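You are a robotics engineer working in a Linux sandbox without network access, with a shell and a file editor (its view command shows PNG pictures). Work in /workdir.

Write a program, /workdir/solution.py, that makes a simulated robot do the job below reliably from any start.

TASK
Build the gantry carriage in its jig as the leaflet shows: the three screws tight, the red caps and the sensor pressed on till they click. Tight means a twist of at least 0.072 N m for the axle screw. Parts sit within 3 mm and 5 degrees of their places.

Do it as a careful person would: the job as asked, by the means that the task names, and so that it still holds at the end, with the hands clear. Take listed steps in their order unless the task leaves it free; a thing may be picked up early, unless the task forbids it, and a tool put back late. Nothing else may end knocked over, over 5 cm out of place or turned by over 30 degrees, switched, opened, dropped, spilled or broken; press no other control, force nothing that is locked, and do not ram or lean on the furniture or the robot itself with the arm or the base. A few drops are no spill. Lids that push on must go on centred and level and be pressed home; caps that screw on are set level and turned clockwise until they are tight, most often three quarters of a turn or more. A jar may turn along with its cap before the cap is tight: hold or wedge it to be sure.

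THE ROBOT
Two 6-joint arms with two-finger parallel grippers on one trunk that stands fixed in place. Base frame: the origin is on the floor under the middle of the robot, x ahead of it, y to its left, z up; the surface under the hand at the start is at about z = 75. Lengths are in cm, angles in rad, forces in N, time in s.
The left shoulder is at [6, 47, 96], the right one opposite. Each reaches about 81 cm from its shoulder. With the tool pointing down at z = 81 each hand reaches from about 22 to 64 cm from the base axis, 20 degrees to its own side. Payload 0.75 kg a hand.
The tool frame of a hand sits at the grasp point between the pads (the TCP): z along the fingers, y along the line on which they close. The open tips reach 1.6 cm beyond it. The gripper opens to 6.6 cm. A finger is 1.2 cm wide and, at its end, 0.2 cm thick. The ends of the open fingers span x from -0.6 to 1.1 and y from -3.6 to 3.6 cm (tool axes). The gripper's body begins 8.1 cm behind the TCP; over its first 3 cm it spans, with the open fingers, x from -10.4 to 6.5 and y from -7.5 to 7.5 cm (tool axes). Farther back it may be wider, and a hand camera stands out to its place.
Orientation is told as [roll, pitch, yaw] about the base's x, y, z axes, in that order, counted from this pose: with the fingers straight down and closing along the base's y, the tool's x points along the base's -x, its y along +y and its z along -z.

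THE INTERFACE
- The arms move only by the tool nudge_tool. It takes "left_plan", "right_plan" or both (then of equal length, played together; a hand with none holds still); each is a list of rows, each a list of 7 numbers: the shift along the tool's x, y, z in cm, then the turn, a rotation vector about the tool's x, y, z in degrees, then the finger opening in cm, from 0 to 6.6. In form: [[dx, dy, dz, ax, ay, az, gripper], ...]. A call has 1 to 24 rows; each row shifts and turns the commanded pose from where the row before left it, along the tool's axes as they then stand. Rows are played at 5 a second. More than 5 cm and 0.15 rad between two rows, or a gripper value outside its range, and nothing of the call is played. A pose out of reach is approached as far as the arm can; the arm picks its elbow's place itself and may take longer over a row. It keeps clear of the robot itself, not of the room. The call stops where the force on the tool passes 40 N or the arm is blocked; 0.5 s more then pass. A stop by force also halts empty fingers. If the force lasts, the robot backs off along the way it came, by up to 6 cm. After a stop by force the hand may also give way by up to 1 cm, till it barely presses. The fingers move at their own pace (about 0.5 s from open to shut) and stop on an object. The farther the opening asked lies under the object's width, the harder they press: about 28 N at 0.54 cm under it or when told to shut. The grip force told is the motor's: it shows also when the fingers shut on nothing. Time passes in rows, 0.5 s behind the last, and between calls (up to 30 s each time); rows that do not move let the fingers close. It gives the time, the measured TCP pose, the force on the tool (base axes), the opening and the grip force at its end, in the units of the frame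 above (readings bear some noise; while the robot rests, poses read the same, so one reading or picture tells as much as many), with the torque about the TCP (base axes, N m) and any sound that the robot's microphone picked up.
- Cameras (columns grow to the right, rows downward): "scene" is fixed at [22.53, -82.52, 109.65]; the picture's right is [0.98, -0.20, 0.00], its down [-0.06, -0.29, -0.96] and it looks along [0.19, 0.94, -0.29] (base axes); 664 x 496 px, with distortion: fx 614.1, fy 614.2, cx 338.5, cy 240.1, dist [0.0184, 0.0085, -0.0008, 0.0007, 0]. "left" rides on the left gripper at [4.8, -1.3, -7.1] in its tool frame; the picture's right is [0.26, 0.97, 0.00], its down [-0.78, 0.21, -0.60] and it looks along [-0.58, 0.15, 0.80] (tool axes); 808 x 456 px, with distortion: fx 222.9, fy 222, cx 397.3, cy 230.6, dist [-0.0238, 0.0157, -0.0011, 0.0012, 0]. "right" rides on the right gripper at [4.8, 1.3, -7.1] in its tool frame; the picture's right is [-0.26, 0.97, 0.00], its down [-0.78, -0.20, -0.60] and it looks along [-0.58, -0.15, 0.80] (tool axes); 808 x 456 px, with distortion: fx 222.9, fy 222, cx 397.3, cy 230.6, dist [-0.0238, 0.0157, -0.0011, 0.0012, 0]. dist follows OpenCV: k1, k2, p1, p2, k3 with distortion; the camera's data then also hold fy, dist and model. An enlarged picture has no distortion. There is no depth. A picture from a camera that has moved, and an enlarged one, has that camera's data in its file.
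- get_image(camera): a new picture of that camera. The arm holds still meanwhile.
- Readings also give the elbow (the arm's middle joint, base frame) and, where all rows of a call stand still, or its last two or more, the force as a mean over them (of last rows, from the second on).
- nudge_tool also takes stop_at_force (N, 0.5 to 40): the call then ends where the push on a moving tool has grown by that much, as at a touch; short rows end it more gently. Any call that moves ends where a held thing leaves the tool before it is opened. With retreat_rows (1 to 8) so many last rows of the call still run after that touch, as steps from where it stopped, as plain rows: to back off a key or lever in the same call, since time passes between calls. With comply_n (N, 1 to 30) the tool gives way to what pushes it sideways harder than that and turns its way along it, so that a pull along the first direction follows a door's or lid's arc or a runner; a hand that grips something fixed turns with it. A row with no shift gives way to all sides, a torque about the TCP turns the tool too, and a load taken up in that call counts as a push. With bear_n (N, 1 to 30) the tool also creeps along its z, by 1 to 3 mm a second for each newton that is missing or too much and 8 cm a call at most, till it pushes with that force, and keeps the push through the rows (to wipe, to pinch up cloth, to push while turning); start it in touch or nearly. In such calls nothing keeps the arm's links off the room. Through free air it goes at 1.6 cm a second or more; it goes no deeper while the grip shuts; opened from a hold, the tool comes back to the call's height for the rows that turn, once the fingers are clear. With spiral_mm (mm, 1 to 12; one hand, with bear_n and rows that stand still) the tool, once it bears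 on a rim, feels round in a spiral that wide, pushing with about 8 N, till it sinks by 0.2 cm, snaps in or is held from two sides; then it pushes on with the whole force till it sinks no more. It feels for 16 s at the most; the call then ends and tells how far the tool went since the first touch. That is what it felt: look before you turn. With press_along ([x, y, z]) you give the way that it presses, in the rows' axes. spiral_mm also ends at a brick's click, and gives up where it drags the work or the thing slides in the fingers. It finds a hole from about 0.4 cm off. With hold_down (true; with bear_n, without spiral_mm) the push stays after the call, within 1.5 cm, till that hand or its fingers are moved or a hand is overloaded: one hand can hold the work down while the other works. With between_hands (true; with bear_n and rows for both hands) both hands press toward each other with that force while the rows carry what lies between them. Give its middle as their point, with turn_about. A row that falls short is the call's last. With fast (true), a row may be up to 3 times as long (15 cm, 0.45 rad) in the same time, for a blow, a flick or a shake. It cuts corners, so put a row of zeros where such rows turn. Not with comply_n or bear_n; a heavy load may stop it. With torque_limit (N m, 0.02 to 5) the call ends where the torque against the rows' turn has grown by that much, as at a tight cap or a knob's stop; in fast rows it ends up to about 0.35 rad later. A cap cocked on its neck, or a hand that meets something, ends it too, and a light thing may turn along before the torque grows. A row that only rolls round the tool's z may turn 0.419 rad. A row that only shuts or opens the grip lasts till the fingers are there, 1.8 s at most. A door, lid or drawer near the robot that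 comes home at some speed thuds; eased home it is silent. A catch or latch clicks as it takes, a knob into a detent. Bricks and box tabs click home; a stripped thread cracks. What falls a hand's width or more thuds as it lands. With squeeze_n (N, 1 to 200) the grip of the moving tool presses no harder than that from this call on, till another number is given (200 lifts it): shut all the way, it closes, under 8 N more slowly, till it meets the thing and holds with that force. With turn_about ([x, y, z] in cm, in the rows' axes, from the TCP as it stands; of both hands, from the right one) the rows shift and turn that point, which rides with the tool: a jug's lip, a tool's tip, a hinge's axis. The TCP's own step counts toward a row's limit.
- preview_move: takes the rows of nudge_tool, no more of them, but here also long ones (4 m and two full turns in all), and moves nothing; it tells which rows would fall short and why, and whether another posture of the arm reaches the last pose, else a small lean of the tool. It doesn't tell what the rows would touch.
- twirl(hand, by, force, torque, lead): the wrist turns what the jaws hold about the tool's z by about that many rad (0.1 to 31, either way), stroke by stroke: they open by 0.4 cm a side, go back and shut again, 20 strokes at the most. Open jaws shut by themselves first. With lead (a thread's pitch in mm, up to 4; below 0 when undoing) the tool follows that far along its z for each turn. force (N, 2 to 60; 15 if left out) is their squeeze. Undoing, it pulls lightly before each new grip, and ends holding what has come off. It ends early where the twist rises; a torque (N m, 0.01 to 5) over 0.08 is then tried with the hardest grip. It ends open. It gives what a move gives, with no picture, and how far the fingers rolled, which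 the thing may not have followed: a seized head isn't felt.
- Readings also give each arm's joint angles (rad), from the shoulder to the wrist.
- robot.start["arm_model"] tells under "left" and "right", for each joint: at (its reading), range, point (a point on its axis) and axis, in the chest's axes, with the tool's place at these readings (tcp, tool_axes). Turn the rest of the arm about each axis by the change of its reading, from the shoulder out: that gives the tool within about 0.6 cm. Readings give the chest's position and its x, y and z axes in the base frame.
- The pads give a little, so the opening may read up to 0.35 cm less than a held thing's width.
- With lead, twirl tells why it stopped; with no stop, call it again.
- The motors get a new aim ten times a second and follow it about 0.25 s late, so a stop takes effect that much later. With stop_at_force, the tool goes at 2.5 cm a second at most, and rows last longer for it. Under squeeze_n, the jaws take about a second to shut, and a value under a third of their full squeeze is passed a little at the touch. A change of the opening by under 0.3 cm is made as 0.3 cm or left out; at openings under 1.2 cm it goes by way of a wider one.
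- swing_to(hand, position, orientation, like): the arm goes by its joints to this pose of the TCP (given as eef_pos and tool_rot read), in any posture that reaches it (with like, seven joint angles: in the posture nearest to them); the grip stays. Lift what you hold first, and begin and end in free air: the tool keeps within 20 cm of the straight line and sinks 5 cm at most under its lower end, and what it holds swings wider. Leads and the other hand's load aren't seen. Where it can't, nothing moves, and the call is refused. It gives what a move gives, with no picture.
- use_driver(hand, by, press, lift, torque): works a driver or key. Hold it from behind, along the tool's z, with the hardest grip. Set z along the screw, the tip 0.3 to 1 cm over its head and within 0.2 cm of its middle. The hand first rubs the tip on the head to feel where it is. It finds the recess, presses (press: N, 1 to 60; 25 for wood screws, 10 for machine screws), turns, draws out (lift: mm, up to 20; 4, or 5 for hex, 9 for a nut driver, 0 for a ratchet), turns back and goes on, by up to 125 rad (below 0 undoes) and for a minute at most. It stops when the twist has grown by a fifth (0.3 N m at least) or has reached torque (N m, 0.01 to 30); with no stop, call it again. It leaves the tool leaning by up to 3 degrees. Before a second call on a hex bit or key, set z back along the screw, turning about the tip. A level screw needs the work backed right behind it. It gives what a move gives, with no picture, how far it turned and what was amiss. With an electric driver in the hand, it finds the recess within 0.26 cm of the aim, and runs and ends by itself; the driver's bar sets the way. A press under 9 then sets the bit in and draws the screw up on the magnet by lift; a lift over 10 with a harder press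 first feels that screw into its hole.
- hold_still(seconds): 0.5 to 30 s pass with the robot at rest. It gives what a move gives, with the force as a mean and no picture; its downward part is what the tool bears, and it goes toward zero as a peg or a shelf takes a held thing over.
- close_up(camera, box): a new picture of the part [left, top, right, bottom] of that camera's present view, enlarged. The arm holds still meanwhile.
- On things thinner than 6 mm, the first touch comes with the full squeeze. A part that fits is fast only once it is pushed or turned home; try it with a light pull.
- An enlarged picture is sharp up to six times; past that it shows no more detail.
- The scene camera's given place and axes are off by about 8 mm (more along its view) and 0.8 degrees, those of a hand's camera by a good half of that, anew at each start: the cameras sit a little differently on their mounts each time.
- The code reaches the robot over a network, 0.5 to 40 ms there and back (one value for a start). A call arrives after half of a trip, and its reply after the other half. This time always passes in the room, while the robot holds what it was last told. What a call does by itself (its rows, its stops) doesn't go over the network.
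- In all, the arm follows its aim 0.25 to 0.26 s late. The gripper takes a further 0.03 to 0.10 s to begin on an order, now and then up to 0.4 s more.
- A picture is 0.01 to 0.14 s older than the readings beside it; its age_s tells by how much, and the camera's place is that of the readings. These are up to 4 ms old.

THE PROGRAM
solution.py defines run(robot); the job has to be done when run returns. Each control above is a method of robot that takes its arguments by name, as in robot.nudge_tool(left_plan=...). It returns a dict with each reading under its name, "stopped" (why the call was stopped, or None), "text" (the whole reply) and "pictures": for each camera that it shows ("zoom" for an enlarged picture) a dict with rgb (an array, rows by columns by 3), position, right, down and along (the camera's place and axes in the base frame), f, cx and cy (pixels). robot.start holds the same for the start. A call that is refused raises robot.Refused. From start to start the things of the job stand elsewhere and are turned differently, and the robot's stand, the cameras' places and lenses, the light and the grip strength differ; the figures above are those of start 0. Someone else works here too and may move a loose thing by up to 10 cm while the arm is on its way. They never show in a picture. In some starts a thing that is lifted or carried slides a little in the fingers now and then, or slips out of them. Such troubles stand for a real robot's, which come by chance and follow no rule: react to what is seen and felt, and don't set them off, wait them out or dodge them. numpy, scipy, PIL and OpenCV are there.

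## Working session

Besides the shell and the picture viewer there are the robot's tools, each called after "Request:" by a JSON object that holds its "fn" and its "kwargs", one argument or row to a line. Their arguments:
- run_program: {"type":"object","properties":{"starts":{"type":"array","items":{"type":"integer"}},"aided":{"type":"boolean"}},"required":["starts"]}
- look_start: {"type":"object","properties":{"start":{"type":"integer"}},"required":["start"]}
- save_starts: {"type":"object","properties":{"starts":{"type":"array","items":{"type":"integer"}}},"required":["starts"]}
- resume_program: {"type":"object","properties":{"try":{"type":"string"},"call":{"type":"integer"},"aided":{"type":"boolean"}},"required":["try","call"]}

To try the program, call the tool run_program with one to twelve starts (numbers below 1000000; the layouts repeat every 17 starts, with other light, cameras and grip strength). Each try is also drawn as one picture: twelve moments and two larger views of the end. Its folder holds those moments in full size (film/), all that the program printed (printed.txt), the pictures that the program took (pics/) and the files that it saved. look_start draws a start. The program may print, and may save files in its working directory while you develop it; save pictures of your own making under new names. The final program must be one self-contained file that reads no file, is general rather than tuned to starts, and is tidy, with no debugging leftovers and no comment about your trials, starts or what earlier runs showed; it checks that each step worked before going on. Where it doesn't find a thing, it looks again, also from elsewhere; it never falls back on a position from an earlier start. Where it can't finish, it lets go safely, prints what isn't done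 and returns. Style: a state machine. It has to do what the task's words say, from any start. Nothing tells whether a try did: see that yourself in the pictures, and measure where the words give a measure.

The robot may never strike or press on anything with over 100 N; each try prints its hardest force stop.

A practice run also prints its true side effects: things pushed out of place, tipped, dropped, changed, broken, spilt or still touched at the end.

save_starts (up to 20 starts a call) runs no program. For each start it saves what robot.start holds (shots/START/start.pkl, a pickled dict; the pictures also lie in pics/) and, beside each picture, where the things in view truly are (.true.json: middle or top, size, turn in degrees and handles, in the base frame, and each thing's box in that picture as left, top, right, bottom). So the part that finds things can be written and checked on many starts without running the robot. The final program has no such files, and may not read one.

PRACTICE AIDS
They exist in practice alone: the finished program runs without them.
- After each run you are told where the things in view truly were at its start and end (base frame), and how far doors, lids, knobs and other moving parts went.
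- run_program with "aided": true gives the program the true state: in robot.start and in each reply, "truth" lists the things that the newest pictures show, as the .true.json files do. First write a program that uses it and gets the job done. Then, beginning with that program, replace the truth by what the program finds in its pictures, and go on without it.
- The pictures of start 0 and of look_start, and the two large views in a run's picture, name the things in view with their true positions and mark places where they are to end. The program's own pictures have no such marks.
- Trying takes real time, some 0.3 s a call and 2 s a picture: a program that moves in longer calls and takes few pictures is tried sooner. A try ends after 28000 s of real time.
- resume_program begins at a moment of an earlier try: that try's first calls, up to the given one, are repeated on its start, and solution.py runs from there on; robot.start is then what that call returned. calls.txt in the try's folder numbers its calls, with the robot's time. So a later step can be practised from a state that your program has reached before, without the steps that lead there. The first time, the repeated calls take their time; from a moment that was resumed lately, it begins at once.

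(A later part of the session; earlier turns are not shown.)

```bash
cd /workdir; cat dev/src/10_geometry.py dev/src/20_shapes.py dev/src/25_kinds.py
```

```text
"""Builds the gantry carriage in its jig, step by step as the leaflet shows.

The hands first survey the bench and calibrate themselves on the jig. Every part then goes through
one state machine: find it, plan a grasp, pick it, fit it and inspect the result. Parts that lie
the wrong way up or out of the fitting hand's reach are set down once more on the way.
Lengths are in cm, angles in rad, forces in N. A pose is a 4 x 4 matrix.
"""
import itertools
from collections import Counter
from contextlib import suppress
from dataclasses import dataclass, field, replace
from enum import Enum, auto
from functools import cached_property, partial

import cv2
import numpy as np
from scipy import ndimage
from scipy.optimize import least_squares, minimize
from scipy.spatial import ConvexHull
from scipy.spatial.transform import Rotation

deg = np.radians
norm = np.linalg.norm
UP = np.array([0.0, 0.0, 1.0])
BENCH_TOP = 75.0
SCENE = lambda *a: None  # DEV


class Trouble(Exception):
    """A step did not work out; the state machine decides what to try next."""


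# ------------------------------------------------------------------------------------------ poses

def turn(axis, angle):
    """Pose that turns about coordinate axis 0, 1 or 2; an array of angles gives an array of poses."""
    angle = np.asarray(angle, float)
    pose = np.tile(np.eye(4), angle.shape + (1, 1))
    i, j = (axis + 1) % 3, (axis + 2) % 3
    pose[..., i, i] = pose[..., j, j] = np.cos(angle)
    pose[..., j, i] = np.sin(angle)
    pose[..., i, j] = -np.sin(angle)
    return pose


def shift(offset):
    offset = np.asarray(offset, float)
    pose = np.tile(np.eye(4), offset.shape[:-1] + (1, 1))
    pose[..., :3, 3] = offset
    return pose


def origin(pose):
    return pose[..., :3, 3]


def moved_to(pose, point):
    return shift(point - origin(pose)) @ pose


def lifted(pose, height):
    return shift(np.multiply.outer(height, UP)) @ pose


def invert(pose):
    return np.linalg.inv(pose)


def apply(pose, points):
    """Points carried by a pose; with an array of poses, a row of points for each."""
    points = np.asarray(points, float)
    carried = points @ np.swapaxes(pose[..., :3, :3], -1, -2)
    return carried + (origin(pose) if points.ndim == 1 else origin(pose)[..., None, :])


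def from_twist(twist):
    """Pose from a rotation vector followed by a shift."""
    pose = shift(twist[3:])
    pose[:3, :3] = Rotation.from_rotvec(twist[:3]).as_matrix()
    return pose


def to_twist(pose):
    return np.concatenate([Rotation.from_matrix(pose[..., :3, :3]).as_rotvec(), origin(pose)], -1)


def heading(vector):
    return np.arctan2(vector[..., 1], vector[..., 0])


def angle_between(a, b):
    return np.arctan2(norm(np.cross(a, b), axis=-1), (a * b).sum(-1))


def spread(angles, lengths):
    """Standard deviations of a twist: three angles in degrees and three lengths."""
    return np.r_[deg(np.broadcast_to(angles, 3)), np.broadcast_to(lengths, 3)]


def spiral(attempt):
    """Level offsets that spread out evenly from nothing, about a millimetre apart."""
    return 0.1 * np.sqrt(max(attempt, 0)) * np.array([np.cos(2.4 * attempt), np.sin(2.4 * attempt), 0])


def pointing(yaw, pitch=0.0, roll=0.0):
    """Tool attitude: fingers down, swung forward by pitch about the closing line, turned by yaw."""
    return turn(2, yaw) @ turn(0, roll) @ turn(1, np.pi - np.asarray(pitch))


# ------------------------------------------------------------------------------------- kinematics

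class Linkage:
    """The six joints of one arm. The side is +1 for the left arm and -1 for the right."""
    UPPER, CRANK, FORE, HAND = np.hypot(30.0, 6.0), np.arctan2(6.0, 30.0), 30.0, 19.97
    LOWEST, HIGHEST = np.array([[-1.2, -1.5, 0.45, -2.88, 0.17, -2.88], [1.6, 1.195, 2.75, 2.88, 2.08, 2.88]])
    EASY_RANGE = np.array([[-1.0, -1.4, 1.12, -0.8, 0.63, -2.73], [1.4, 1.06, 2.25, 0.8, 1.78, 2.73]])

    def __init__(self, side):
        self.sign = -side
        self.shoulder = np.array([6.0, 47.0 * side, 96.0])

    def frames(self, q):
        """The frame behind each joint, then that of the tool."""
        q = np.moveaxis(np.asarray(q), -1, 0)
        waist = shift(self.shoulder) @ turn(2, self.sign * q[0])
        upper = waist @ turn(1, q[1])
        fore = upper @ shift([6.0, 0.0, 30.0]) @ turn(1, q[2])
        wrist = fore @ shift(self.FORE * UP) @ turn(2, self.sign * q[3])
        bent = wrist @ turn(1, q[4])
        rolled = bent @ turn(2, self.sign * q[5])
        return waist, upper, fore, wrist, bent, rolled, rolled @ shift(self.HAND * UP)

    def pose(self, q):
        return self.frames(q)[-1]

    def steps(self, postures):
        """The twists from each posture's tool pose to the next, in the tool's axes."""
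        poses = self.pose(postures)
        return to_twist(invert(poses[:-1]) @ poses[1:])

    def jacobian(self, q, point):
        """How the joints turn the tool (rows 0 to 2) and move a point riding on it (rows 3 to 5)."""
        frames = self.frames(q)[:6]
        axes = np.array([f[:3, k] * (self.sign if k == 2 else 1) for f, k in zip(frames, (2, 1, 1, 2, 1, 2))])
        return np.vstack([axes.T, np.cross(axes, point - origin(np.array(frames))).T])

    def solve(self, pose):
        """Joint angles for a pose, or NaN where the arm is too short."""
        wrist = origin(pose) - self.HAND * pose[..., :3, 2] - self.shoulder
        cosine = ((wrist ** 2).sum(-1) - self.UPPER ** 2 - self.FORE ** 2) / (2 * self.UPPER * self.FORE)
        bend = np.arccos(np.where(abs(cosine) < 1, cosine, np.nan))
        lean = (np.arctan2(norm(wrist[..., :2], axis=-1), wrist[..., 2])
                - np.arctan2(self.FORE * np.sin(bend), self.UPPER + self.FORE * np.cos(bend)))
        rest = turn(1, -lean - bend) @ turn(2, -heading(wrist)) @ pose
        return np.stack([self.sign * heading(wrist), lean - self.CRANK, bend + self.CRANK,
                         self.sign * heading(rest[..., :3, 2]), np.arccos(np.clip(rest[..., 2, 2], -1, 1)),
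                         self.sign * np.arctan2(rest[..., 2, 1], -rest[..., 2, 0])], -1)

    def raised(self, q, height):
        """The posture with the tool so much higher, leaning outward where the arm would be too short."""
        pose = self.pose(q)
        outward = turn(2, heading(origin(pose) - self.shoulder))
        leans = outward @ turn(1, -deg(np.arange(40))) @ invert(outward)
        postures = self.solve(moved_to(leans @ pose, origin(pose) + height * UP))
        return postures[np.argmax(postures[:, 2] > min(q[2], self.LOWEST[2]) - 0.01)]

    def strain(self, q):
        """How awkward a posture is: small when easy, infinite when out of range."""
        with np.errstate(invalid='ignore'):
            inside = ((self.LOWEST < q) & (q < self.HIGHEST)).all(-1)
        tight = (q - np.clip(q, *self.EASY_RANGE)) ** 2 @ [25, 100, 10, 1.4, 11, 22]
        return np.where(inside, tight + 0.05 * q[..., 5] ** 2, np.inf)

    def load(self, q):
        """Rough torque of the arm's own weight about each joint, in N m."""
        elbow, wrist, tool = (origin(self.frames(q)[k]) for k in (2, 3, 6))
        torque = np.zeros(6)
        for point, weight, joints in (((self.shoulder + elbow) / 2, 8, 2), ((elbow + wrist) / 2, 8, 3),
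                                      (0.6 * wrist + 0.4 * tool, 9, 6)):
            torque[:joints] -= weight * self.jacobian(q, point)[5, :joints] / 100
        return torque


# ----------------------------------------------------------------------------------------- shapes

# Colour step from the outside to the inside of an edge; 'any' takes a step of whatever colour.
EDGE_COLOURS = dict(purple=(0, -0.9, 0.9), warm=(0.7, 0, -0.7), red=(0.8, -0.8, 0), blue=(0, -0.8, 0.8),
                    light=(0.35, 0.35, 0.35), dark=(-0.35, -0.35, -0.35), any=(0, 0, 0))


def circle(radius, z, centre=(0, 0), corners=32):
    a = np.arange(corners) * 2 * np.pi / corners
    return np.c_[centre[0] + radius * np.cos(a), centre[1] + radius * np.sin(a), np.full(corners, z)]


def oblong(length, width, z, radius=0.0, centre=(0, 0)):
    arc = np.linspace(0, np.pi / 2, 5 if radius else 1)
    corners = [np.c_[sx * (length / 2 - radius) + radius * np.cos(arc + k * np.pi / 2),
                     sy * (width / 2 - radius) + radius * np.sin(arc + k * np.pi / 2)]
               for k, (sx, sy) in enumerate(((1, 1), (-1, 1), (-1, -1), (1, -1)))]
    return np.c_[np.vstack(corners) + centre, np.full(4 * len(arc), z)]


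def lathe(profile, centre=(0, 0), corners=32):
    return np.vstack([circle(radius, z, centre, corners) for radius, z in profile])


def slab(length, width, bottom, top, radius=0.0, bevel=0.0, centre=(0, 0)):
    levels = ((bevel, bottom), (0, bottom + bevel), (0, top - bevel), (bevel, top))
    return np.unique(np.vstack([oblong(length - 2 * inset, width - 2 * inset, z, max(radius - inset, 0), centre)
                                for inset, z in levels]), axis=0)


def rounded_bar(width, bottom, top, radius):
    return np.vstack([oblong(*2 * [width - 2 * radius * (1 - np.cos(a))], z, max(radius * np.cos(a), 1e-3))
                      for a in np.linspace(0, np.pi / 2, 4)
                      for z in (bottom + radius * (1 - np.sin(a)), top - radius * (1 - np.sin(a)))])


class Shape:
    """Convex solids and flat outlines on them, each with the colour step that shows at its edges.

    A bore is a prism along z, given by its corners, that can be seen through. The solids of a plain shape do not
    stand out against each other. Blur tells how far an edge may show beside its place.
    """

    def __init__(self, solids, outlines=(), bore=None, plain=False, blur=0.01):
        self.bore, self.plain, self.blur = bore, plain, blur
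        self.solids = [points for points, _ in solids]
        self.points = np.vstack(self.solids)
        self.planes, edges = [], []
        for points, colour in solids:
            hull = ConvexHull(points)
            self.planes.append(np.unique(hull.equations.round(5), axis=0))
            normals = hull.equations[:, :3]
            for face, k in itertools.product(range(len(normals) if colour else 0), range(3)):
                other = hull.neighbors[face, k]
                if other > face and normals[face] @ normals[other] < 0.99999:
                    ends = points[np.delete(hull.simplices[face], k)]
                    edges.append([*ends, normals[face], normals[other], normals[face] + normals[other],
                                  EDGE_COLOURS[colour]])
        for points, colour in outlines:
            following = np.roll(points, -1, 0)
            normal = np.cross(points, following).sum(0)
            normal /= norm(normal)
            edges += [[a, b, normal, np.zeros(3), np.cross(b - a, normal), EDGE_COLOURS[colour]]
                      for a, b in zip(points, following)]
        edges = np.array(edges, float).reshape(-1, 6, 3).transpose(1, 0, 2)
        self.start, self.end, self.face, self.other_face, self.outward, self.colour = edges

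    def hides(self, eye, points, margin=-0.015):
        """Which of the points lie behind one of the solids, grown by the margin."""
        hidden = np.zeros(len(points), bool)
        for planes in self.planes:
            slope = (points - eye) @ planes[:, :3].T
            crossing = (margin - planes[:, :3] @ eye - planes[:, 3]) / np.where(abs(slope) < 1e-9, 1e-9, slope)
            enter, leave = np.where(slope < 0, crossing, 0).max(1), np.where(slope >= 0, crossing, 9).min(1)
            hidden |= (enter < leave) & (enter < 1 - 0.12 / norm(points - eye, axis=1))
        if self.bore is not None:
            mouth = points + (eye - points) * ((self.bore[0, 2] - points[:, 2]) / (eye[2] - points[:, 2]))[:, None]
            sides = ConvexHull(self.bore[:, :2]).equations
            hidden &= (np.stack([mouth, points])[..., :2] @ sides[:, :2].T + sides[:, 2]).max((0, 2)) > 0.002
        return hidden

    def visible_edges(self, eye, gap):
        """Edge points an angle apart as seen from the eye, with their direction, outward side and colour."""
        sight = eye - (self.start + self.end) / 2
        distance = norm(sight, axis=1)
        grazing = 0.12 * distance * ~self.other_face.any(1)
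        shown = np.flatnonzero(((self.face * sight).sum(1) > grazing) != ((self.other_face * sight).sum(1) > 0))
        along = self.end - self.start
        lengths = (norm(np.cross(along, sight), axis=1) / distance ** 2)[shown]
        marks = np.arange(gap / 2, lengths.sum(), gap)
        k = np.searchsorted(np.cumsum(lengths), marks)
        edge = shown[k]
        points = self.end[edge] - ((np.cumsum(lengths)[k] - marks) / lengths[k])[:, None] * along[edge]
        keep = ~self.hides(eye, points)
        if self.plain:
            keep &= ~(self.other_face[edge].any(1) & self.hides(eye, 2 * (points + 0.1 * self.outward[edge]) - eye))
        return points[keep], along[edge][keep], self.outward[edge][keep], self.colour[edge][keep]


def tube(shape, bore, corners=32, outlines=()):
    """A hollow part as it shows against any background, with both rims of its bore, which tell its tilt."""
    rims = [circle(bore, z, corners=corners) for z in (0.08, shape.points[:, 2].max() - 0.08)]
    return Shape([(solid, 'any') for solid in shape.solids], [(rim, 'any') for rim in rims] + list(outlines), rims[1])


# The jig's frame lies on the bench under its middle, with x towards the pair of posts.
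POSTS = ((3.6, 4.2), (3.6, -4.2), (-3.6, 0.0))
BASE_TOP, POST_TOP = 1.35, 4.5
PINS, STUD = ((-2.0, 3.8), (-2.0, -3.8)), (3.8, 0.0)
PLATE_TOP, PIN_FOOT, PIN_TOP, STUD_TOP = 0.6, 0.8, 3.1, 1.3

JIG = Shape([(slab(14.4, 16.4, 0, 0.57, 0.6, 0.04), 'dark'), (slab(11, 13, 0.57, BASE_TOP, 0.75, 0.05), None)]
            + [(slab(*size, 0.57, 1.2, 0, 0.1, (sx * x, sy * y)), 'warm')
               for size, x, y in (((0.8, 2.0), 5.93, 4.7), ((2.0, 0.8), 3.7, 6.93)) for sx in (1, -1) for sy in (1, -1)]
            + [(lathe([(0.5, BASE_TOP), (0.5, POST_TOP - 0.1), (0.4, POST_TOP)], post), 'any') for post in POSTS],
            [(oblong(11, 13, BASE_TOP, 0.75), 'purple'), (oblong(1.1, 4.4, BASE_TOP + 0.01, 0, (0.6, 0)), 'light')])

ROUND_SPACER_SHAPE = Shape([(lathe([(0.74, 0), (0.8, 0.06), (0.8, 0.94), (0.74, 1)]), None)],
                           [(circle(0.8, 0.945), 'light'), (circle(0.52, 0.92), 'dark')])
HEX_SPACER_SHAPE = Shape([(lathe([(0.92, 0), (0.98, 0.05), (0.98, 0.95), (0.92, 1)], corners=6), None)],
                         [(circle(0.98, 0.955, corners=6), 'warm'), (circle(0.52, 0.92, corners=6), 'dark')])
BEARING = [(circle(1.15, 1.1), 'dark'), (circle(0.73, 1.1), 'light')]
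WHEEL_SHAPE = Shape([(lathe([(1.61, 0), (1.95, 0.3), (1.95, 0.8), (1.61, 1.1)]), 'light')], BEARING)
PLATE_SHAPE = Shape([(slab(10.4, 12.4, 0, PLATE_TOP, 0.7, 0.04), None),
               (slab(2.4, 3.6, 0.5, 2.6, 0.25, 0.1, (0.2, 0)), 'dark'), (slab(0.7, 1.3, 0.55, STUD_TOP, 0, 0.08, STUD), 'warm')]
              + [(lathe(profile, pin), 'any') for pin in PINS for profile in (
                  [(0.4, PIN_FOOT), (0.4, PIN_TOP - 0.12), (0.28, PIN_TOP)], [(0.6, PLATE_TOP), (0.6, PIN_FOOT)])],
              [(oblong(10.3, 12.3, PLATE_TOP, 0.65), 'light')] + [(circle(0.35, PLATE_TOP, post), 'any') for post in POSTS])
SCREW_LENGTH = 1.6
SHANK, HEAD = [(0.18, 0), (0.25, 0.1), (0.25, 1.2)], [(0.455, 1.2), (0.455, 1.41), (0.435, 1.53), (0.365, 1.6)]
SCREW_SHAPE = Shape([(lathe(profile, corners=16), 'any') for profile in (SHANK, HEAD)],
                    [(circle(radius, 1.6, corners=16), 'any') for radius in (0.275, 0.365)])
SCREW_RINGS = lathe(SHANK + HEAD + [(0.275, 1.601), (0.01, 1.601)], corners=16).reshape(-1, 16, 3)
SCREW_FACETS = np.stack([SCREW_RINGS[:-1], np.roll(SCREW_RINGS[:-1], -1, 1), np.roll(SCREW_RINGS[1:], -1, 1),
                         SCREW_RINGS[1:]], 2).reshape(-1, 4, 3)
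IDLER_SHAPE = Shape([(lathe([(1.2, 0), (1.2, 0.1), (1.05, 0.2)]), 'blue'), (lathe([(1.05, 0.2), (1.05, 1.2)]), None),
               (lathe([(1.05, 1.2), (1.2, 1.3), (1.2, 1.4)]), 'blue')], [(circle(0.5, 1.4), 'dark')])
CAP_SHAPE = Shape([(lathe([(0.67, 0), (0.7, 0.03), (0.7, 0.98), (0.58, 1.1)]), 'red')])
SENSOR_SHAPE = Shape([(slab(1.56, 2.76, 0, 0.98, 0, 0.05), 'dark')]
                     + [(slab(1.56, 0.87, 0.93, 2.16, 0, 0.05, (0, y)), 'dark') for y in (0.945, -0.945)],
                     [(circle(0.14, 2.17, (0, y), 12), 'red') for y in (0.945, -0.945)], plain=True, blur=0.06)

# The electric driver's frame lies at its tip. The red end of its bar points along -x.
DRIVER_SHAPE = Shape([(lathe([(0.07, 0), (0.29, 0.72), (0.29, 2.35)]), 'any'), (lathe([(0.33, 2.31), (0.33, 8.62)]), 'any'),
                      (lathe([(0.79, 8.55), (1.43, 9.28), (1.43, 11.17)]), 'dark'),
                      (slab(3.06, 0.78, 9.68, 10.6, 0, 0.04, (-1.53, 0)), 'red'), (rounded_bar(4.17, 11.07, 21.85, 0.6), 'warm')])

# The stand with its two drivers and the screw bar are fitted beside the jig.
STAND_TOP, STAND_PLACE, DRIVER_PLACE = 7.0, shift([12.0, -25.0, 0]), shift([0.1, 4.3, 0.9])
STAND_BLOCK = Shape([(slab(6.9, 19, 0, STAND_TOP), None)])
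STAND_SHAPE = Shape([(solid, None) for solid in (
    STAND_BLOCK.points, slab(3.7, 3.9, 12, 22.4, centre=(-0.3, 4.25)), slab(6.6, 0.9, 12, 13, centre=(-0.3, 4.25)),
    lathe([(1.3, 10), (1.3, 12)], (-0.1, 4.2), 12), lathe([(1.4, 10), (1.4, 19.3)], (0, -4), 12))])
BAR_SHAPE = Shape([(slab(3.2, 12.5, 0, 1.7), None), (slab(2, 15.6, 0, 0.3), None)])
JIG_FITTINGS = ((STAND_SHAPE, STAND_PLACE), (BAR_SHAPE, shift([3.0, -20.5, 0])))

TIP = np.array([0.38, 0.0, 1.65])  # middle between the ends of the fingers, in the tool frame
TIP_HALF_WIDTH = 0.49


def finger_section(depth, opening):
    """Corners of one finger's cross-section, so far behind its end."""
    taper = min(depth, 7.5)
    xs = (TIP[0] - TIP_HALF_WIDTH - 0.36 * taper, TIP[0] + TIP_HALF_WIDTH + 0.2 * taper)
    ys = (opening / 2 + 0.097 * taper, opening / 2 + min(0.16 + 0.447 * depth, 3.0))
    return np.array([(x, y, TIP[2] - depth) for x in xs for y in ys])


def fingers(opening, length=9.5):
    finger = np.vstack([finger_section(min(depth, length), opening) for depth in (0, 6.4, 9.5)])
    return Shape([(finger, 'dark'), (finger * [1, -1, 1], 'dark')])


# ------------------------------------------------------------------------------------------ parts

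@dataclass
class Grasp:
    """A pose of the tool in a part's frame, the part's width there and what speaks against it.

    A rough grasp does not hold the part in a known way, and serves only to carry it elsewhere.
    """
    pose: np.ndarray
    width: float
    cost: float
    rough: bool = False

    def holds(self, opening):
        return (0.3 if self.rough else self.width - 0.45) < opening < self.width + 0.2


def pinches(centre, width, reach, pitches, yaws=(0,), offsets=(0,)):
    """Grasps whose fingertips go so far beyond a point of the part, from several directions (degrees)."""
    return [Grasp(shift(centre) @ pointing(deg(yaw), deg(pitch)) @ shift([offset, 0, reach] - TIP), width, abs(offset))
            for yaw, pitch, offset in itertools.product(yaws, pitches, offsets)]


@dataclass(eq=False)
class Kind:
    """A sort of part. Its frame lies in the middle of its underside, as it sits in the carriage."""
    name: str
    shape: Shape
    colour: str
    folds: int  # how often it looks the same in a turn about its axis
    grasps: list
    tips: tuple = (0,)  # the ways it is found lying, in degrees about its y axis
    rests: tuple = (0,)  # the ways it may be set down; from nearly upright it rights itself
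    close_shape: Shape = None  # what shows of it from close by, off the mat
    clicks: bool = False
    least_score: float = 0.62  # how well a picture must match for it to count as found

    def __post_init__(self):
        self.close_shape = self.close_shape or self.shape
        self.symmetries = turn(2, np.arange(self.folds) * 2 * np.pi / self.folds)
        self.middle = self.shape.points[:, 2].max() / 2 * UP
        self.radius = norm(self.shape.points - self.middle, axis=1).max()

    def lying(self, place, yaw, tip):
        """Its pose with the middle over a place on the bench."""
        pose = turn(1, deg(tip)) @ shift(-self.middle)
        return shift(place - apply(pose, self.shape.points)[:, 2].min() * UP) @ turn(2, yaw) @ pose

    def settled(self, pose, level):
        """How it comes to lie on the bench from about this pose."""
        tip = min(self.tips, key=lambda tip: abs(deg(tip) - angle_between(pose[:3, 2], UP)))
        yaw = heading(pose[:3, 2]) if tip else heading(pose[:3, 1]) - np.pi / 2
        return self.lying(np.r_[apply(pose, self.middle)[:2], level], yaw, tip)

    def guesses(self, place, yaw):
        """The ways it may lie at a place, of which the first has this yaw."""
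        turns = {SCREW: 12, SENSOR: 20}.get(self) or {ROUND: 1, 6: 3}.get(self.folds, 8)
        yaws = yaw + np.arange(turns) * 2 * np.pi / turns / (6 if self.folds == 6 else 1)
        return [self.lying(place, yaw, tip) for yaw in yaws for tip in self.tips]


ROUND = 24
LEANS = range(-45, 46, 5)
ROUND_SPACER = Kind('round spacer', ROUND_SPACER_SHAPE, 'grey', ROUND, pinches((0, 0, 0.62), 1.6, 0.27, LEANS),
                    close_shape=tube(ROUND_SPACER_SHAPE, 0.52))
HEX_SPACER = Kind('hexagon spacer', HEX_SPACER_SHAPE, 'yellow', 6, pinches((0, 0, 0.62), 1.7, 0.27, LEANS),
                  close_shape=tube(HEX_SPACER_SHAPE, 0.52, 6))
WHEEL = Kind('guide wheel', WHEEL_SHAPE, 'grey', ROUND, pinches((0, 0, 0.6), 3.9, 0.32, LEANS),
             close_shape=tube(WHEEL_SHAPE, 0.52, outlines=BEARING))
PLATE = Kind('tool plate', PLATE_SHAPE, 'grey', 1, pinches((0.2, 0, 1.65), 3.6, 0.6, LEANS, (0, 180))
             + pinches((0.2, 0, 1.65), 2.4, 0.6, LEANS, (90, 270)))
SCREW = Kind('axle screw', SCREW_SHAPE, 'grey', ROUND,
             pinches((0, 0, 1.34), 0.9, 0.22, range(-110, 111, 5), offsets=(-0.16, 0, 0.16)), (78, 115), (78,))
IDLER = Kind('belt idler', IDLER_SHAPE, 'blue', ROUND, pinches((0, 0, 0.9), 2.4, 0.4, LEANS),
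             close_shape=tube(IDLER_SHAPE, 0.42))
CAP = Kind('idler cap', CAP_SHAPE, 'red', ROUND, pinches((0, 0, 0.7), 1.4, 0.3, LEANS), clicks=True)
SENSOR = Kind('home sensor', SENSOR_SHAPE, 'black', 2, pinches((0, 0, 1.2), 2.8, 0.35, range(-120, 121, 10))
              + [Grasp(shift([0, y, 1.1]) @ turn(1, deg(side)) @ grasp.pose, 2.2, 0.5) for y in (-0.85, 0.85)
                 for side in (-90, 90) for grasp in pinches((0, 0, 0), 2.2, 0.3, LEANS, (90, 270))], (90, 0), (90, 0, 20),
              clicks=True, least_score=0.45)
# The driver is held from the side with the camera on top, which lets the right hand reach every screw and see the tip.
DRIVER_GRIP, DRIVER_WEIGHT = 16.3, 3.0
DRIVER = Kind('electric driver', DRIVER_SHAPE, 'orange', 1,
              [Grasp(shift([0.6, 0, DRIVER_GRIP]) @ pointing(0, np.pi / 2) @ turn(2, np.pi) @ shift(-TIP), 4.2, 0.0)])
KINDS = (ROUND_SPACER, HEX_SPACER, WHEEL, PLATE, SCREW, IDLER, CAP, SENSOR)


@dataclass(eq=False)
class Part:
    kind: Kind
    pose: np.ndarray
    fitted: bool = False
    credit: float = 1.0  # how sure it is that there is such a part
    failed_grasps: list = field(default_factory=list)  # tool poses

    @property
    def middle(self):
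        return apply(self.pose, self.kind.middle)
```

```bash
cd /workdir; cat dev/src/30_pictures.py dev/src/40_hand.py
```

```text
# --------------------------------------------------------------------------------------- pictures

@dataclass
class Match:
    """Where a shape was found in a picture, the share of its edges that showed, and the fit's covariance."""
    pose: np.ndarray
    score: float
    covariance: np.ndarray = None


class Picture:
    """A picture of a hand's camera, placed in the room by that hand's present calibration."""

    def __init__(self, hand, data):
        self.hand, self.joints, self.opening = hand, hand.joints, hand.opening
        self.data = data
        self.rgb = cv2.GaussianBlur(data['rgb'].astype(np.float32), (0, 0), 0.8)
        self.size = np.array(self.rgb.shape[1::-1])
        self.focal = np.array([data['f'], data.get('fy', data['f'])], float)
        self.centre = np.array([data['cx'], data['cy']], float)
        self.distortion = np.array(data.get('dist', np.zeros(5)), float)
        self.calibration = None

    @property
    def tool(self):
        if self.calibration is not self.hand.calibration:
            self.calibration = self.hand.calibration
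            self.tool_pose = self.hand.true_pose(self.joints)
        return self.tool_pose

    @property
    def camera(self):
        return self.tool @ self.hand.mount()

    def pixels(self, points):
        local = apply(invert(self.camera), points)
        x, y = np.moveaxis(local[..., :2] / np.maximum(local[..., 2:], 0.01), -1, 0)
        k1, k2, p1, p2, _ = self.distortion
        r2 = np.minimum(x * x + y * y, 6)
        gain = 1 + k1 * r2 + k2 * r2 * r2
        return np.stack([x * gain + 2 * p1 * x * y + p2 * (r2 + 2 * x * x),
                         y * gain + 2 * p2 * x * y + p1 * (r2 + 2 * y * y)], -1) * self.focal + self.centre

    def on_level(self, pixels, z):
        """Where the rays of these pixels meet the level z."""
        lens = np.array([[self.focal[0], 0, self.centre[0]], [0, self.focal[1], self.centre[1]], [0, 0, 1]])
        flat = cv2.undistortPoints(np.asarray(pixels, float).reshape(-1, 1, 2), lens, self.distortion)[:, 0]
        rays = np.c_[flat, np.ones(len(flat))] @ self.camera[:3, :3].T
        eye = origin(self.camera)
        return eye + rays * ((z - eye[2]) / np.minimum(rays[:, 2], -1e-3))[:, None]

    def contains(self, pixels, border=4):
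        return ((pixels >= border) & (pixels < self.size - border)).all(-1)

    def sample(self, image, pixels):
        return cv2.remap(image, pixels.astype(np.float32), None, cv2.INTER_LINEAR, borderMode=cv2.BORDER_REPLICATE)

    def screens(self, margin=0.15):
        """The hand's own fingers, as things that hide edges."""
        return [(fingers(self.opening), self.tool, margin)]

    def silhouette(self, things, grow=0):
        """The mask of these shapes, each given with its pose."""
        mask = np.zeros(self.rgb.shape[:2], np.uint8)
        for shape, pose, *_ in things:
            for solid in shape.solids:
                corners = self.pixels(apply(pose, solid))
                if self.contains(corners, -200).any():
                    cv2.fillConvexPoly(mask, cv2.convexHull(np.clip(corners, -2e4, 2e4).round().astype(np.int32)), 1)
        return cv2.dilate(mask, np.ones((2 * grow + 1,) * 2, np.uint8)) > 0

    @cached_property
    def own_fingers(self):
        return self.silhouette(self.screens(), 6).astype(np.uint8)

    @cached_property
    def tint(self):
        """Red and blue against green, as logarithms."""
        logs = np.log(self.rgb + 6)
        return logs[..., [0, 2]] - logs[..., [1]]

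    @cached_property
    def strangeness(self):
        """How far each pixel is from showing the green mat: above 1 it shows something else."""
        green = (self.tint[..., 0] < -0.25) & (abs(self.tint[..., 1] + 0.25) < 0.25)
        if green.sum() < 500:
            return np.full(green.shape, 2, np.float32)
        return np.maximum(norm(self.tint - np.median(self.tint[green], 0), axis=2) / 0.2,
                          0.3 * np.median(self.rgb[green, 1]) / (self.rgb[..., 1] + 1))

    def slide_onto(self, shape, pose, play, glossy=False):
        """Slides a shape over the bench, by so many cm at most, to cover best what is not mat.

        Of a glossy shape only the top counts, for its sides mirror the mat. Returns the slide, and the shares of the
        shape and of its surroundings that then show as mat.
        """
        eye, solids = origin(self.camera), [apply(pose, solid) for solid in shape.solids]
        green = -0.75 - 5 * self.tint[..., 0] if glossy else 1.5 - self.strangeness
        for points in solids if glossy else ():
            points[:, 2] = points[:, 2].max()
        level, cell = solids[0][:, 2].mean(), min(0.05 + 0.01 * np.ptp(shape.points), 0.2)
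        shadows = [(eye + (points - eye) * (level - eye[2]) / np.minimum(points[:, 2:] - eye[2], 0.3 * (level - eye[2])))[:, :2]
                   for points in solids]
        corner, reach = np.vstack(shadows).min(0) - 6 * cell, int(play / cell)
        inside = np.zeros((np.ptp(np.vstack(shadows), axis=0) / cell + 13).astype(int), np.float32)
        for shadow in shadows:
            cv2.fillConvexPoly(inside, cv2.convexHull((16 * (shadow - corner)[:, ::-1] / cell).astype(np.int32)), 1, 8, 4)
        around = cv2.dilate(inside, cv2.getStructuringElement(cv2.MORPH_ELLIPSE, (11, 11))) - inside
        grid = corner + cell * (np.moveaxis(np.indices(np.add(inside.shape, 2 * reach)), 0, -1) - reach)
        pixels = self.pixels(np.insert(grid, 2, level, axis=2))
        shown = (self.contains(pixels, 1) & ~self.sample(self.own_fingers, pixels).astype(bool)).astype(np.float32)
        mat = shown * np.clip(self.sample(green, pixels), 0, 1)
        slides = cell * (np.moveaxis(np.indices((2 * reach + 1,) * 2), 0, -1) - reach)
        votes = cv2.matchTemplate(shown / 2 - mat, inside / inside.sum() - around / around.sum(), cv2.TM_CCORR)
        best = np.unravel_index((votes - 0.02 * norm(slides, axis=2)).argmax(), votes.shape)
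        shares = (cv2.matchTemplate(mat, region, cv2.TM_CCORR)[best] / region.sum() for region in (inside, around))
        return np.r_[slides[best], 0], *shares

    def blobs(self, level, known):
        """The things on the mat outside the known mask, each with its outline on the bench and its colour's name."""
        mask = cv2.morphologyEx((self.strangeness > 1).astype(np.uint8), cv2.MORPH_CLOSE, np.ones((3, 3))) & ~known
        _, labels, boxes, _ = cv2.connectedComponentsWithStats(mask)
        for label, (left, top, width, height, area) in enumerate(boxes[1:], 1):
            if area >= 6 and self.contains(np.array([[left, top], [left + width, top + height]]), 2).all():
                rows, columns = np.nonzero(labels[top:top + height, left:left + width] == label)
                outline = cv2.convexHull(np.c_[columns + left, rows + top].astype(np.int32))[:, 0]
                yield self.on_level(outline, level), self.colour_name((rows + top, columns + left))

    def colour_name(self, region):
        """The colour of what is not mat in a region of the picture."""
        colours = self.rgb[region][self.strangeness[region] > 1]
        if not len(colours):
            return None
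        red, green, blue = colours.mean(0)
        tests = dict(red=red > 1.4 * green, blue=blue > 1.6 * red and blue > 1.15 * green, yellow=red > 1.3 * blue,
                     black=np.percentile(colours, 75) < 0.45 * np.median(self.rgb[self.strangeness < 1, 1]), grey=True)
        return next(name for name, passed in tests.items() if passed)

    def edge_points(self, shape, pose, screens):
        """Visible edge points of a shape, with their pixels, outward normals in the picture and colours."""
        eye = origin(self.camera)
        points, along, outward, colours = shape.visible_edges(apply(invert(pose), eye), 4 / self.focal[0])
        pixels = self.pixels(apply(pose, points))
        keep = self.contains(pixels)
        for screen, where, margin in screens:
            keep[keep] = ~screen.hides(apply(invert(where), eye), apply(invert(where) @ pose, points[keep]), margin)
        along, outward = (self.pixels(apply(pose, points + 1e-3 * d)) - pixels for d in (along, outward))
        normals = along[:, ::-1] * [1, -1] / (norm(along, axis=1)[:, None] + 1e-12)
        normals *= np.sign((normals * outward).sum(1))[:, None]
        return points[keep], pixels[keep], normals[keep], colours[keep]

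    def edge_strength(self, pixels, normals, colours, reach):
        """The fitting colour step along each normal, from -reach to +reach pixels."""
        offsets = np.arange(-reach - 1, reach + 2)
        profile = self.sample(self.rgb, pixels[:, None] + offsets[:, None] * normals[:, None])
        step = (profile[:, :-2] - profile[:, 2:]) / 2
        return np.where(colours.any(1)[:, None], (step * colours[:, None]).sum(2), norm(step, axis=2) / 2)

    def nearest_edges(self, pixels, normals, colours, reach):
        """The pixel of the best edge along each normal, and how far it can be trusted."""
        strength = self.edge_strength(pixels, normals, colours, reach)
        offsets = np.arange(1 - reach, reach)
        before, at, after = strength[:, :-2], strength[:, 1:-1], strength[:, 2:]
        peaks = np.maximum(at, 0) * ((at >= before) & (at > after))
        best = np.arange(len(pixels)), (np.sqrt(peaks) * np.exp(-0.8 * (offsets / reach) ** 2)).argmax(1)
        fine = 0.5 * (before - after)[best] / np.minimum((before - 2 * at + after)[best], -1e-6)
        offset = offsets[best[1]] + np.clip(fine, -0.5, 0.5)
        return pixels + offset[:, None] * normals, np.clip((peaks[best] - 2) / 6, 0, 1)

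    def best_slide(self, pixels, normals, colours, slide):
        """The shift of all edge points together, up to so many pixels, that meets most edges."""
        reach = int(1.5 * slide) + 1
        strength = np.sqrt(np.maximum(self.edge_strength(pixels, normals, colours, reach), 0))
        strength = cv2.blur(strength.astype(np.float32), (5, 1))
        steps = np.arange(-slide, slide + 1, max(1, slide // 15))
        shifts = np.stack(np.meshgrid(steps, steps), -1).reshape(-1, 2)
        votes = strength[np.arange(len(pixels)), (shifts @ normals.T).round().astype(int) + reach].mean(1)
        return shifts[votes.argmax()], votes.max()

    def match(self, shape, guess, sigma, screens=(), pivot=None, reach=12, slide=0):
        """Fits a shape to the edges. Sigma tells how far the guess may be off, in the pivot's frame."""
        pivot = guess if pivot is None else pivot
        inside, prior = invert(pivot) @ guess, np.diag(sigma ** -2.0)
        twist, pose = np.zeros(6), guess

        def step(points, normals, misses, weights):
            local = apply(from_twist(twist) @ inside, points)
            moves = [np.cross(axis, local - twist[3:]) for axis in np.eye(3)] + [0 * local + axis for axis in np.eye(3)]
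            pixels = self.pixels(apply(pivot, local + 1e-4 * np.array([0 * local] + moves)))
            slopes = 1e4 * ((pixels[1:] - pixels[0]) * normals).sum(2)
            covariance = invert((slopes * weights) @ slopes.T + prior)
            return covariance @ (slopes @ (weights * misses) - prior @ twist), covariance

        blur = shape.blur * self.focal[0] / norm(origin(guess) - origin(self.camera))
        for span in [0] * bool(slide) + [max(round(reach * k), 3, int(2 + blur)) for k in (1, 1, 0.67, 0.5, 0.33, 0, 0)]:
            points, pixels, normals, colours = self.edge_points(shape, pose, screens)
            if len(points) < 10:
                return Match(guess, 0.0)
            if span:
                targets, trust = self.nearest_edges(pixels, normals, colours, span)
            else:
                targets, trust = pixels + self.best_slide(pixels, normals, colours, slide)[0], 1
            for width in (1.2 * span, 0.8 * span, 0.55 * span) if span else (None,):
                misses = ((targets - self.pixels(apply(pose, points))) * normals).sum(1)
                weights = 0.15 if width is None else np.maximum(1 - (misses / width) ** 2, 0) ** 2 * (3 / width) ** 2
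                change, covariance = step(points, normals, misses, trust * weights * min(1, 60 / len(points)))
                twist = twist + change
                pose = pivot @ from_twist(twist) @ inside
        return Match(pose, float(((abs(misses) < 1 + blur) & (trust > 0.2)).mean()), covariance)

    def best_match(self, shape, guesses, sigma, **options):
        return max((self.match(shape, guess, sigma, **options) for guess in guesses), key=lambda match: match.score)

    def match_screw(self, guesses, screens=()):
        """Fits a screw that lies on the mat. It mirrors the mat, save where it throws the view upward."""
        middle = self.pixels(apply(guesses[0], SCREW.middle))
        scale = 25 * norm(origin(guesses[0]) - origin(self.camera)) / self.focal[0]  # window pixels per pixel
        window = middle + (np.stack(np.meshgrid(np.arange(100), np.arange(100)), -1) - 50) / scale
        shown = 1 - self.sample(self.silhouette(screens, 3).astype(np.float32), window)
        seen = cv2.GaussianBlur(self.sample(np.clip(self.strangeness - 0.5, 0, 1), window), (0, 0), 1.2) * shown
        normals = np.cross(SCREW_FACETS[:, 2] - SCREW_FACETS[:, 0], SCREW_FACETS[:, 3] - SCREW_FACETS[:, 1])
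        normals /= norm(normals, axis=1)[:, None]
        recess = SCREW_FACETS[:, :, 2].min(1) > 1.6

        def difference(pose):
            view = SCREW.middle - apply(invert(pose), origin(self.camera))
            facing = normals @ view / norm(view)
            rising = (view / norm(view) - 2 * facing[:, None] * normals) @ pose[2, :3]
            shade = np.where(recess, 1, np.clip(0.5 + 2 * rising, 0, 1))
            corners = (16 * (100 + 2 * scale * (self.pixels(apply(pose, SCREW_FACETS)) - middle))).astype(np.int32)
            drawn = np.zeros((200, 200), np.float32)
            for k in np.flatnonzero(facing < 0)[::1 if view[2] < 0 else -1]:
                cv2.fillConvexPoly(drawn, corners[k], float(shade[k]), cv2.LINE_8, 4)
            drawn = cv2.GaussianBlur(drawn, (0, 0), 2.4)[::2, ::2] * shown
            return ((drawn - seen) ** 2).sum() / ((drawn ** 2).sum() + (seen ** 2).sum() + 1e-6)

        def moved(guess, move):
            pivot = shift(apply(guess, SCREW.middle))
            return pivot @ shift([move[0], move[1], 0]) @ turn(2, move[2]) @ invert(pivot) @ guess

        matches = []
        for guess in sorted(guesses, key=difference)[:3]:
            fit = minimize(lambda move: difference(moved(guess, move)), np.zeros(3), method='Nelder-Mead',
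                           options=dict(initial_simplex=0.2 * np.eye(4, 3), xatol=0.005, fatol=0.001))
            matches.append(Match(moved(guess, fit.x), 1 - 1.5 * fit.fun))
        return max(matches, key=lambda match: match.score)


# ------------------------------------------------------------------------------------------ hands

class Friction:
    """Learns where each joint comes to rest beside its aim: a drift, a sag and a dead band that grows with load."""
    SCATTER = 1e-3 * np.array([2.5, 3, 4.5, 3, 4, 4])

    def __init__(self):
        self.state = 1e-3 * np.array([np.zeros(6), [0, 2.4, 2.5, 5, 6, 0], [4.5, 1, 3.5, 2, 3, 5],
                                      [0, 1.7, 1.7, 0, 0, 0]]).T
        self.variance = np.tile(1e-6 * np.diag([6, 0.4, 3, 0.15]), (6, 1, 1))

    @staticmethod
    def causes(load, direction):
        return np.c_[np.ones(6), load, -direction, -direction * abs(load)]

    def offset(self, load, direction):
        return (self.state * self.causes(load, direction)).sum(1)

    def learn(self, load, direction, miss, travel):
        self.variance[:, 0, 0] += 2e-7 + 1e-5 * min(travel, 1)
        for j, causes in enumerate(self.causes(load, direction)):
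            if direction[j]:
                gain = self.variance[j] @ causes / (causes @ self.variance[j] @ causes + self.SCATTER[j] ** 2)
                self.state[j] += gain * np.clip(miss[j], -0.008, 0.008)
                self.variance[j] -= np.outer(gain, causes @ self.variance[j])


class Hand:
    """One arm with its gripper and camera. Its poses are true ones: the readings, corrected by a calibration."""
    OPEN = 6.6
    COMPLIANCE = 1 / np.array([80, 205, 270, 60, 70, 30])  # rad per N m
    # Joint offsets, sag of the joints per N m of load, and the twist of the camera on its mount.
    CALIBRATION_SPREAD = np.r_[np.full(6, deg(2.0)), [1e-5, 2e-3, 2e-3, 4e-3, 4e-3, 1e-5], spread(0.5, 0.4)]

    def __init__(self, robot, name):
        self.robot, self.name = robot, name
        self.side = 1 if name == 'left' else -1
        self.arm = Linkage(self.side)
        self.calibration = np.zeros(18)
        self.friction = Friction()
        self.lens = robot.start['pictures'][name]
        self.nominal_mount = from_twist(np.r_[Rotation.from_matrix(
            [[0.2557 * self.side, -0.7755, -0.5772], [0.9667, 0.2051 * self.side, 0.1527 * self.side],
             [0.0, -0.5971, 0.8022]]).as_rotvec(), 4.8, -1.28 * self.side, -7.15])
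        self.grip, self.aim, self.heard_click, self.payload = self.OPEN, None, False, 0.0
        self.read(robot.start)

    def read(self, reply):
        pose = shift(reply[self.name + '_eef_pos'])
        pose[:3, :3] = Rotation.from_euler('xyz', reply[self.name + '_tool_rot']).as_matrix()
        self.joints = self.arm.solve(pose @ pointing(0))
        self.opening = reply[self.name + '_width']
        self.force = np.array(reply.get(self.name + '_mean force', reply[self.name + '_contact_force']))
        self.twist = -np.dot(reply[self.name + '_ft_torque'], (pose @ pointing(0))[:3, 2])
        self.heard_click |= any(sound in reply['text'] for sound in ('snap', 'click'))
        self.reply = reply

    def correction(self, joints, calibration=None):
        calibration = self.calibration if calibration is None else calibration
        return calibration[:6] + calibration[6:12] * self.arm.load(joints)

    def true_pose(self, joints):
        return self.arm.pose(joints + self.correction(joints))

    def mount(self, calibration=None):
        return self.nominal_mount @ from_twist((self.calibration if calibration is None else calibration)[12:])

    @property
    def posture(self):
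        return self.joints + self.correction(self.joints)

    @property
    def pose(self):
        return self.arm.pose(self.posture)

    def anchor(self, rise=0.0):
        """Gives the arm an absolute aim at its present place, so that later rows start from a known pose."""
        aim = self.arm.raised(self.resting_aim(), rise)
        pose = self.arm.pose(aim)
        angles = Rotation.from_matrix((pose @ pointing(0))[:3, :3]).as_euler('xyz')
        self.read(self.robot.swing_to(hand=self.name, position=origin(pose).tolist(), orientation=angles.tolist(),
                                      like=np.insert(aim, 2, 0).tolist()))
        self.aim = aim

    def play(self, aims, stride=4.0, **options):
        """Sends the arm through these joint aims."""
        passed = [self.aim]
        for aim in aims:
            steps = self.arm.steps(np.linspace(passed[-1], aim, 21))
            count = 1 + int(20 * max(norm(steps[:, :3], axis=1).max() / 0.14, norm(steps[:, 3:], axis=1).max() / stride))
            passed += list(np.linspace(passed[-1], aim, count + 1)[1:])
        rows = [[*step[3:].tolist(), *np.degrees(step[:3]).tolist(), float(self.grip)]
                for step in self.arm.steps(np.array(passed))]
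        for first in range(0, len(rows), 24):
            self.read(self.robot.nudge_tool(**{self.name + '_plan': rows[first:first + 24]}, **options))
            if self.reply['stopped'] or 'out of reach' in self.reply['text']:
                reason, self.aim = self.reply['stopped'] or 'it fell short', self.joints
                self.anchor(0.5)
                raise Trouble(f'the {self.name} arm was stopped: {reason}')
        self.aim = passed[-1]

    def torques(self, joints, force):
        """What the joints need for a force at the fingertips."""
        return force @ self.arm.jacobian(joints, apply(self.arm.pose(joints), TIP))[3:] / 100

    def lead(self, joints, direction, force=0.0):
        """How far the joints must be aimed beyond their place to get there in this direction and exert a force."""
        return (self.COMPLIANCE * self.torques(joints, force + self.payload * UP)
                - self.friction.offset(self.arm.load(joints), direction))

    def follow(self, postures, push=None, stride=3.5):
        """Goes through true postures, leading each joint by its friction. In touch, give the downward push."""
        aims, first, last, direction = [], self.joints, self.joints, np.zeros(6)
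        for posture in postures:
            joints = posture - self.correction(posture - self.correction(posture))
            moves = abs(joints - last) > 2e-4
            direction = np.where(moves, np.sign(joints - last), direction)
            lead = self.lead(joints, direction, -(push or 0) * UP)
            if not aims and abs(joints - last).max() > 0.03:
                aims.append(last + lead)
            aims.append(joints + lead)
            last = np.where(moves, joints, last)
        self.play(aims, stride)
        if push is None:
            self.friction.learn(self.arm.load(joints), direction, self.joints - joints, norm(joints - first))

    def miss(self, goal, point):
        """The turn and the shift, in base axes, that take a point of the tool to where the goal pose has it."""
        pose = self.pose
        return np.r_[to_twist(goal @ invert(pose))[:3], apply(goal, point) - apply(pose, point)]

    def posture_near(self, goal, point):
        """A posture close to a nearby goal that leaves the sticky big joints alone where the wrist can do."""
        posture, tolerance = self.posture, spread(1.0, (0.04, 0.04, 0.1))
        slopes = self.arm.jacobian(posture, apply(self.pose, point)) / tolerance[:, None]
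        wanted = self.miss(goal, point) / tolerance
        options = []
        for big in itertools.product((False, True), repeat=3):
            used = np.array(big + (True,) * 3)
            change = np.zeros(6)
            change[used] = np.linalg.lstsq(slopes[:, used], wanted, rcond=None)[0]
            options.append((((slopes @ change - wanted) ** 2).sum() + np.dot(big, (0.3, 0.6, 0.4)), posture + change))
        return min(options, key=lambda option: option[0])[1]

    def step_towards(self, goal, point=TIP, push=None):
        self.follow([self.posture_near(goal, point)], push)
        print('      step', 10 * self.miss(goal, point)[3:], np.degrees(self.miss(goal, point)[:3]), push, self.force)  # DEV

    def wobble_towards(self, goal, point, radius, rows=12):
        """Goes to a nearby goal with the wrist circling, which lets a part find its way. Tells how far short it stays."""
        postures = np.linspace(self.posture, self.posture_near(goal, point), rows + 1)[1:]
        phases = np.arange(rows - 1) * 2 * np.pi / 5
        postures[:-1, 3:5] += np.c_[np.cos(phases) / np.sin(self.joints[4]), np.sin(phases)] * radius / self.arm.HAND
        self.follow(postures, push=0)
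        print('      wobble', 10 * self.miss(goal, point)[3:], np.degrees(self.miss(goal, point)[:3]), self.force)  # DEV
        return -self.miss(goal, point)[5]

    def settle(self, goal, point=TIP, across=0.04, height=0.1, tries=6, push=None):
        """Brings a point of the tool to where the goal pose has it, within these tolerances if it can."""
        for _ in range(tries):
            if (abs(self.miss(goal, point)) < spread(1.2, (across, across, height))).all():
                return
            self.step_towards(goal, point, push)

    def rise(self, height):
        self.follow([self.arm.raised(self.posture, part) for part in np.linspace(0, height, 5)[1:]], push=0)

    def sink(self, goal, point, beyond):
        """Lowers the tool gently towards a goal until it is held up or so far beyond. Tells how far short it stays."""
        height, last = -self.miss(goal, point)[5], np.inf
        while -beyond < height < last - 0.06:
            self.step_towards(lifted(goal, height - 0.1), point, push=5)
            height, last = -self.miss(goal, point)[5], height
        return height

    def resting_aim(self):
        """The middle of each joint's dead band, where it does not creep."""
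        return self.joints + self.lead(self.joints, np.zeros(6))

    def rest(self):
        self.play([self.resting_aim()])

    def bear(self, force, rows=1):
        """Pushes with the fingertips from where they are, building the force up over so many rows."""
        torque = self.torques(self.joints, force)
        direction = np.where(abs(torque) > 0.013 * norm(force) + 0.08, np.sign(torque), 0)
        self.play(np.linspace(self.aim, self.joints + self.lead(self.joints, direction, force), rows + 1)[1:])

    def push_home(self, pushes):
        """Pushes down harder and harder until a click is heard."""
        with suppress(Trouble):
            for push in pushes:
                if not self.heard_click:
                    self.bear(-push * UP, rows=3)
                    print('    push', push, self.force, self.heard_click)  # DEV
        self.anchor()

    def spin(self, angle, step=0.41, **options):
        """Rolls the tool about its own axis. Returns what stopped it, if anything did."""
        count = 1 + int(abs(angle) / step)
        rows = count * [[0, 0, 0, 0, 0, np.degrees(angle) / count, self.grip]]
        self.read(self.robot.nudge_tool(**{self.name + '_plan': rows}, **options))
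        stopped = self.reply['stopped']
        self.aim = self.joints if stopped else self.aim + np.eye(6)[5] * self.arm.sign * angle
        return stopped or ''

    def set_fingers(self, opening, **options):
        self.grip = opening
        self.play([self.aim], **options)

    def look(self):
        return Picture(self, self.robot.get_image(camera=self.name)['pictures'][self.name])

    def zoom(self, points):
        """An enlarged picture that holds these points."""
        wide = Picture(self, self.lens)
        pixels = np.clip(wide.pixels(np.reshape(points, (-1, 3))), 0, wide.size)
        half = wide.size * np.clip((np.ptp(pixels, axis=0) / wide.size).max() / 2, 1 / 12, 1 / 2)
        middle = np.clip((pixels.min(0) + pixels.max(0)) / 2, half, wide.size - half)
        box = np.r_[middle - half, middle + half].round().astype(int).tolist()
        return Picture(self, self.robot.close_up(camera=self.name, box=box)['pictures']['zoom'])
```

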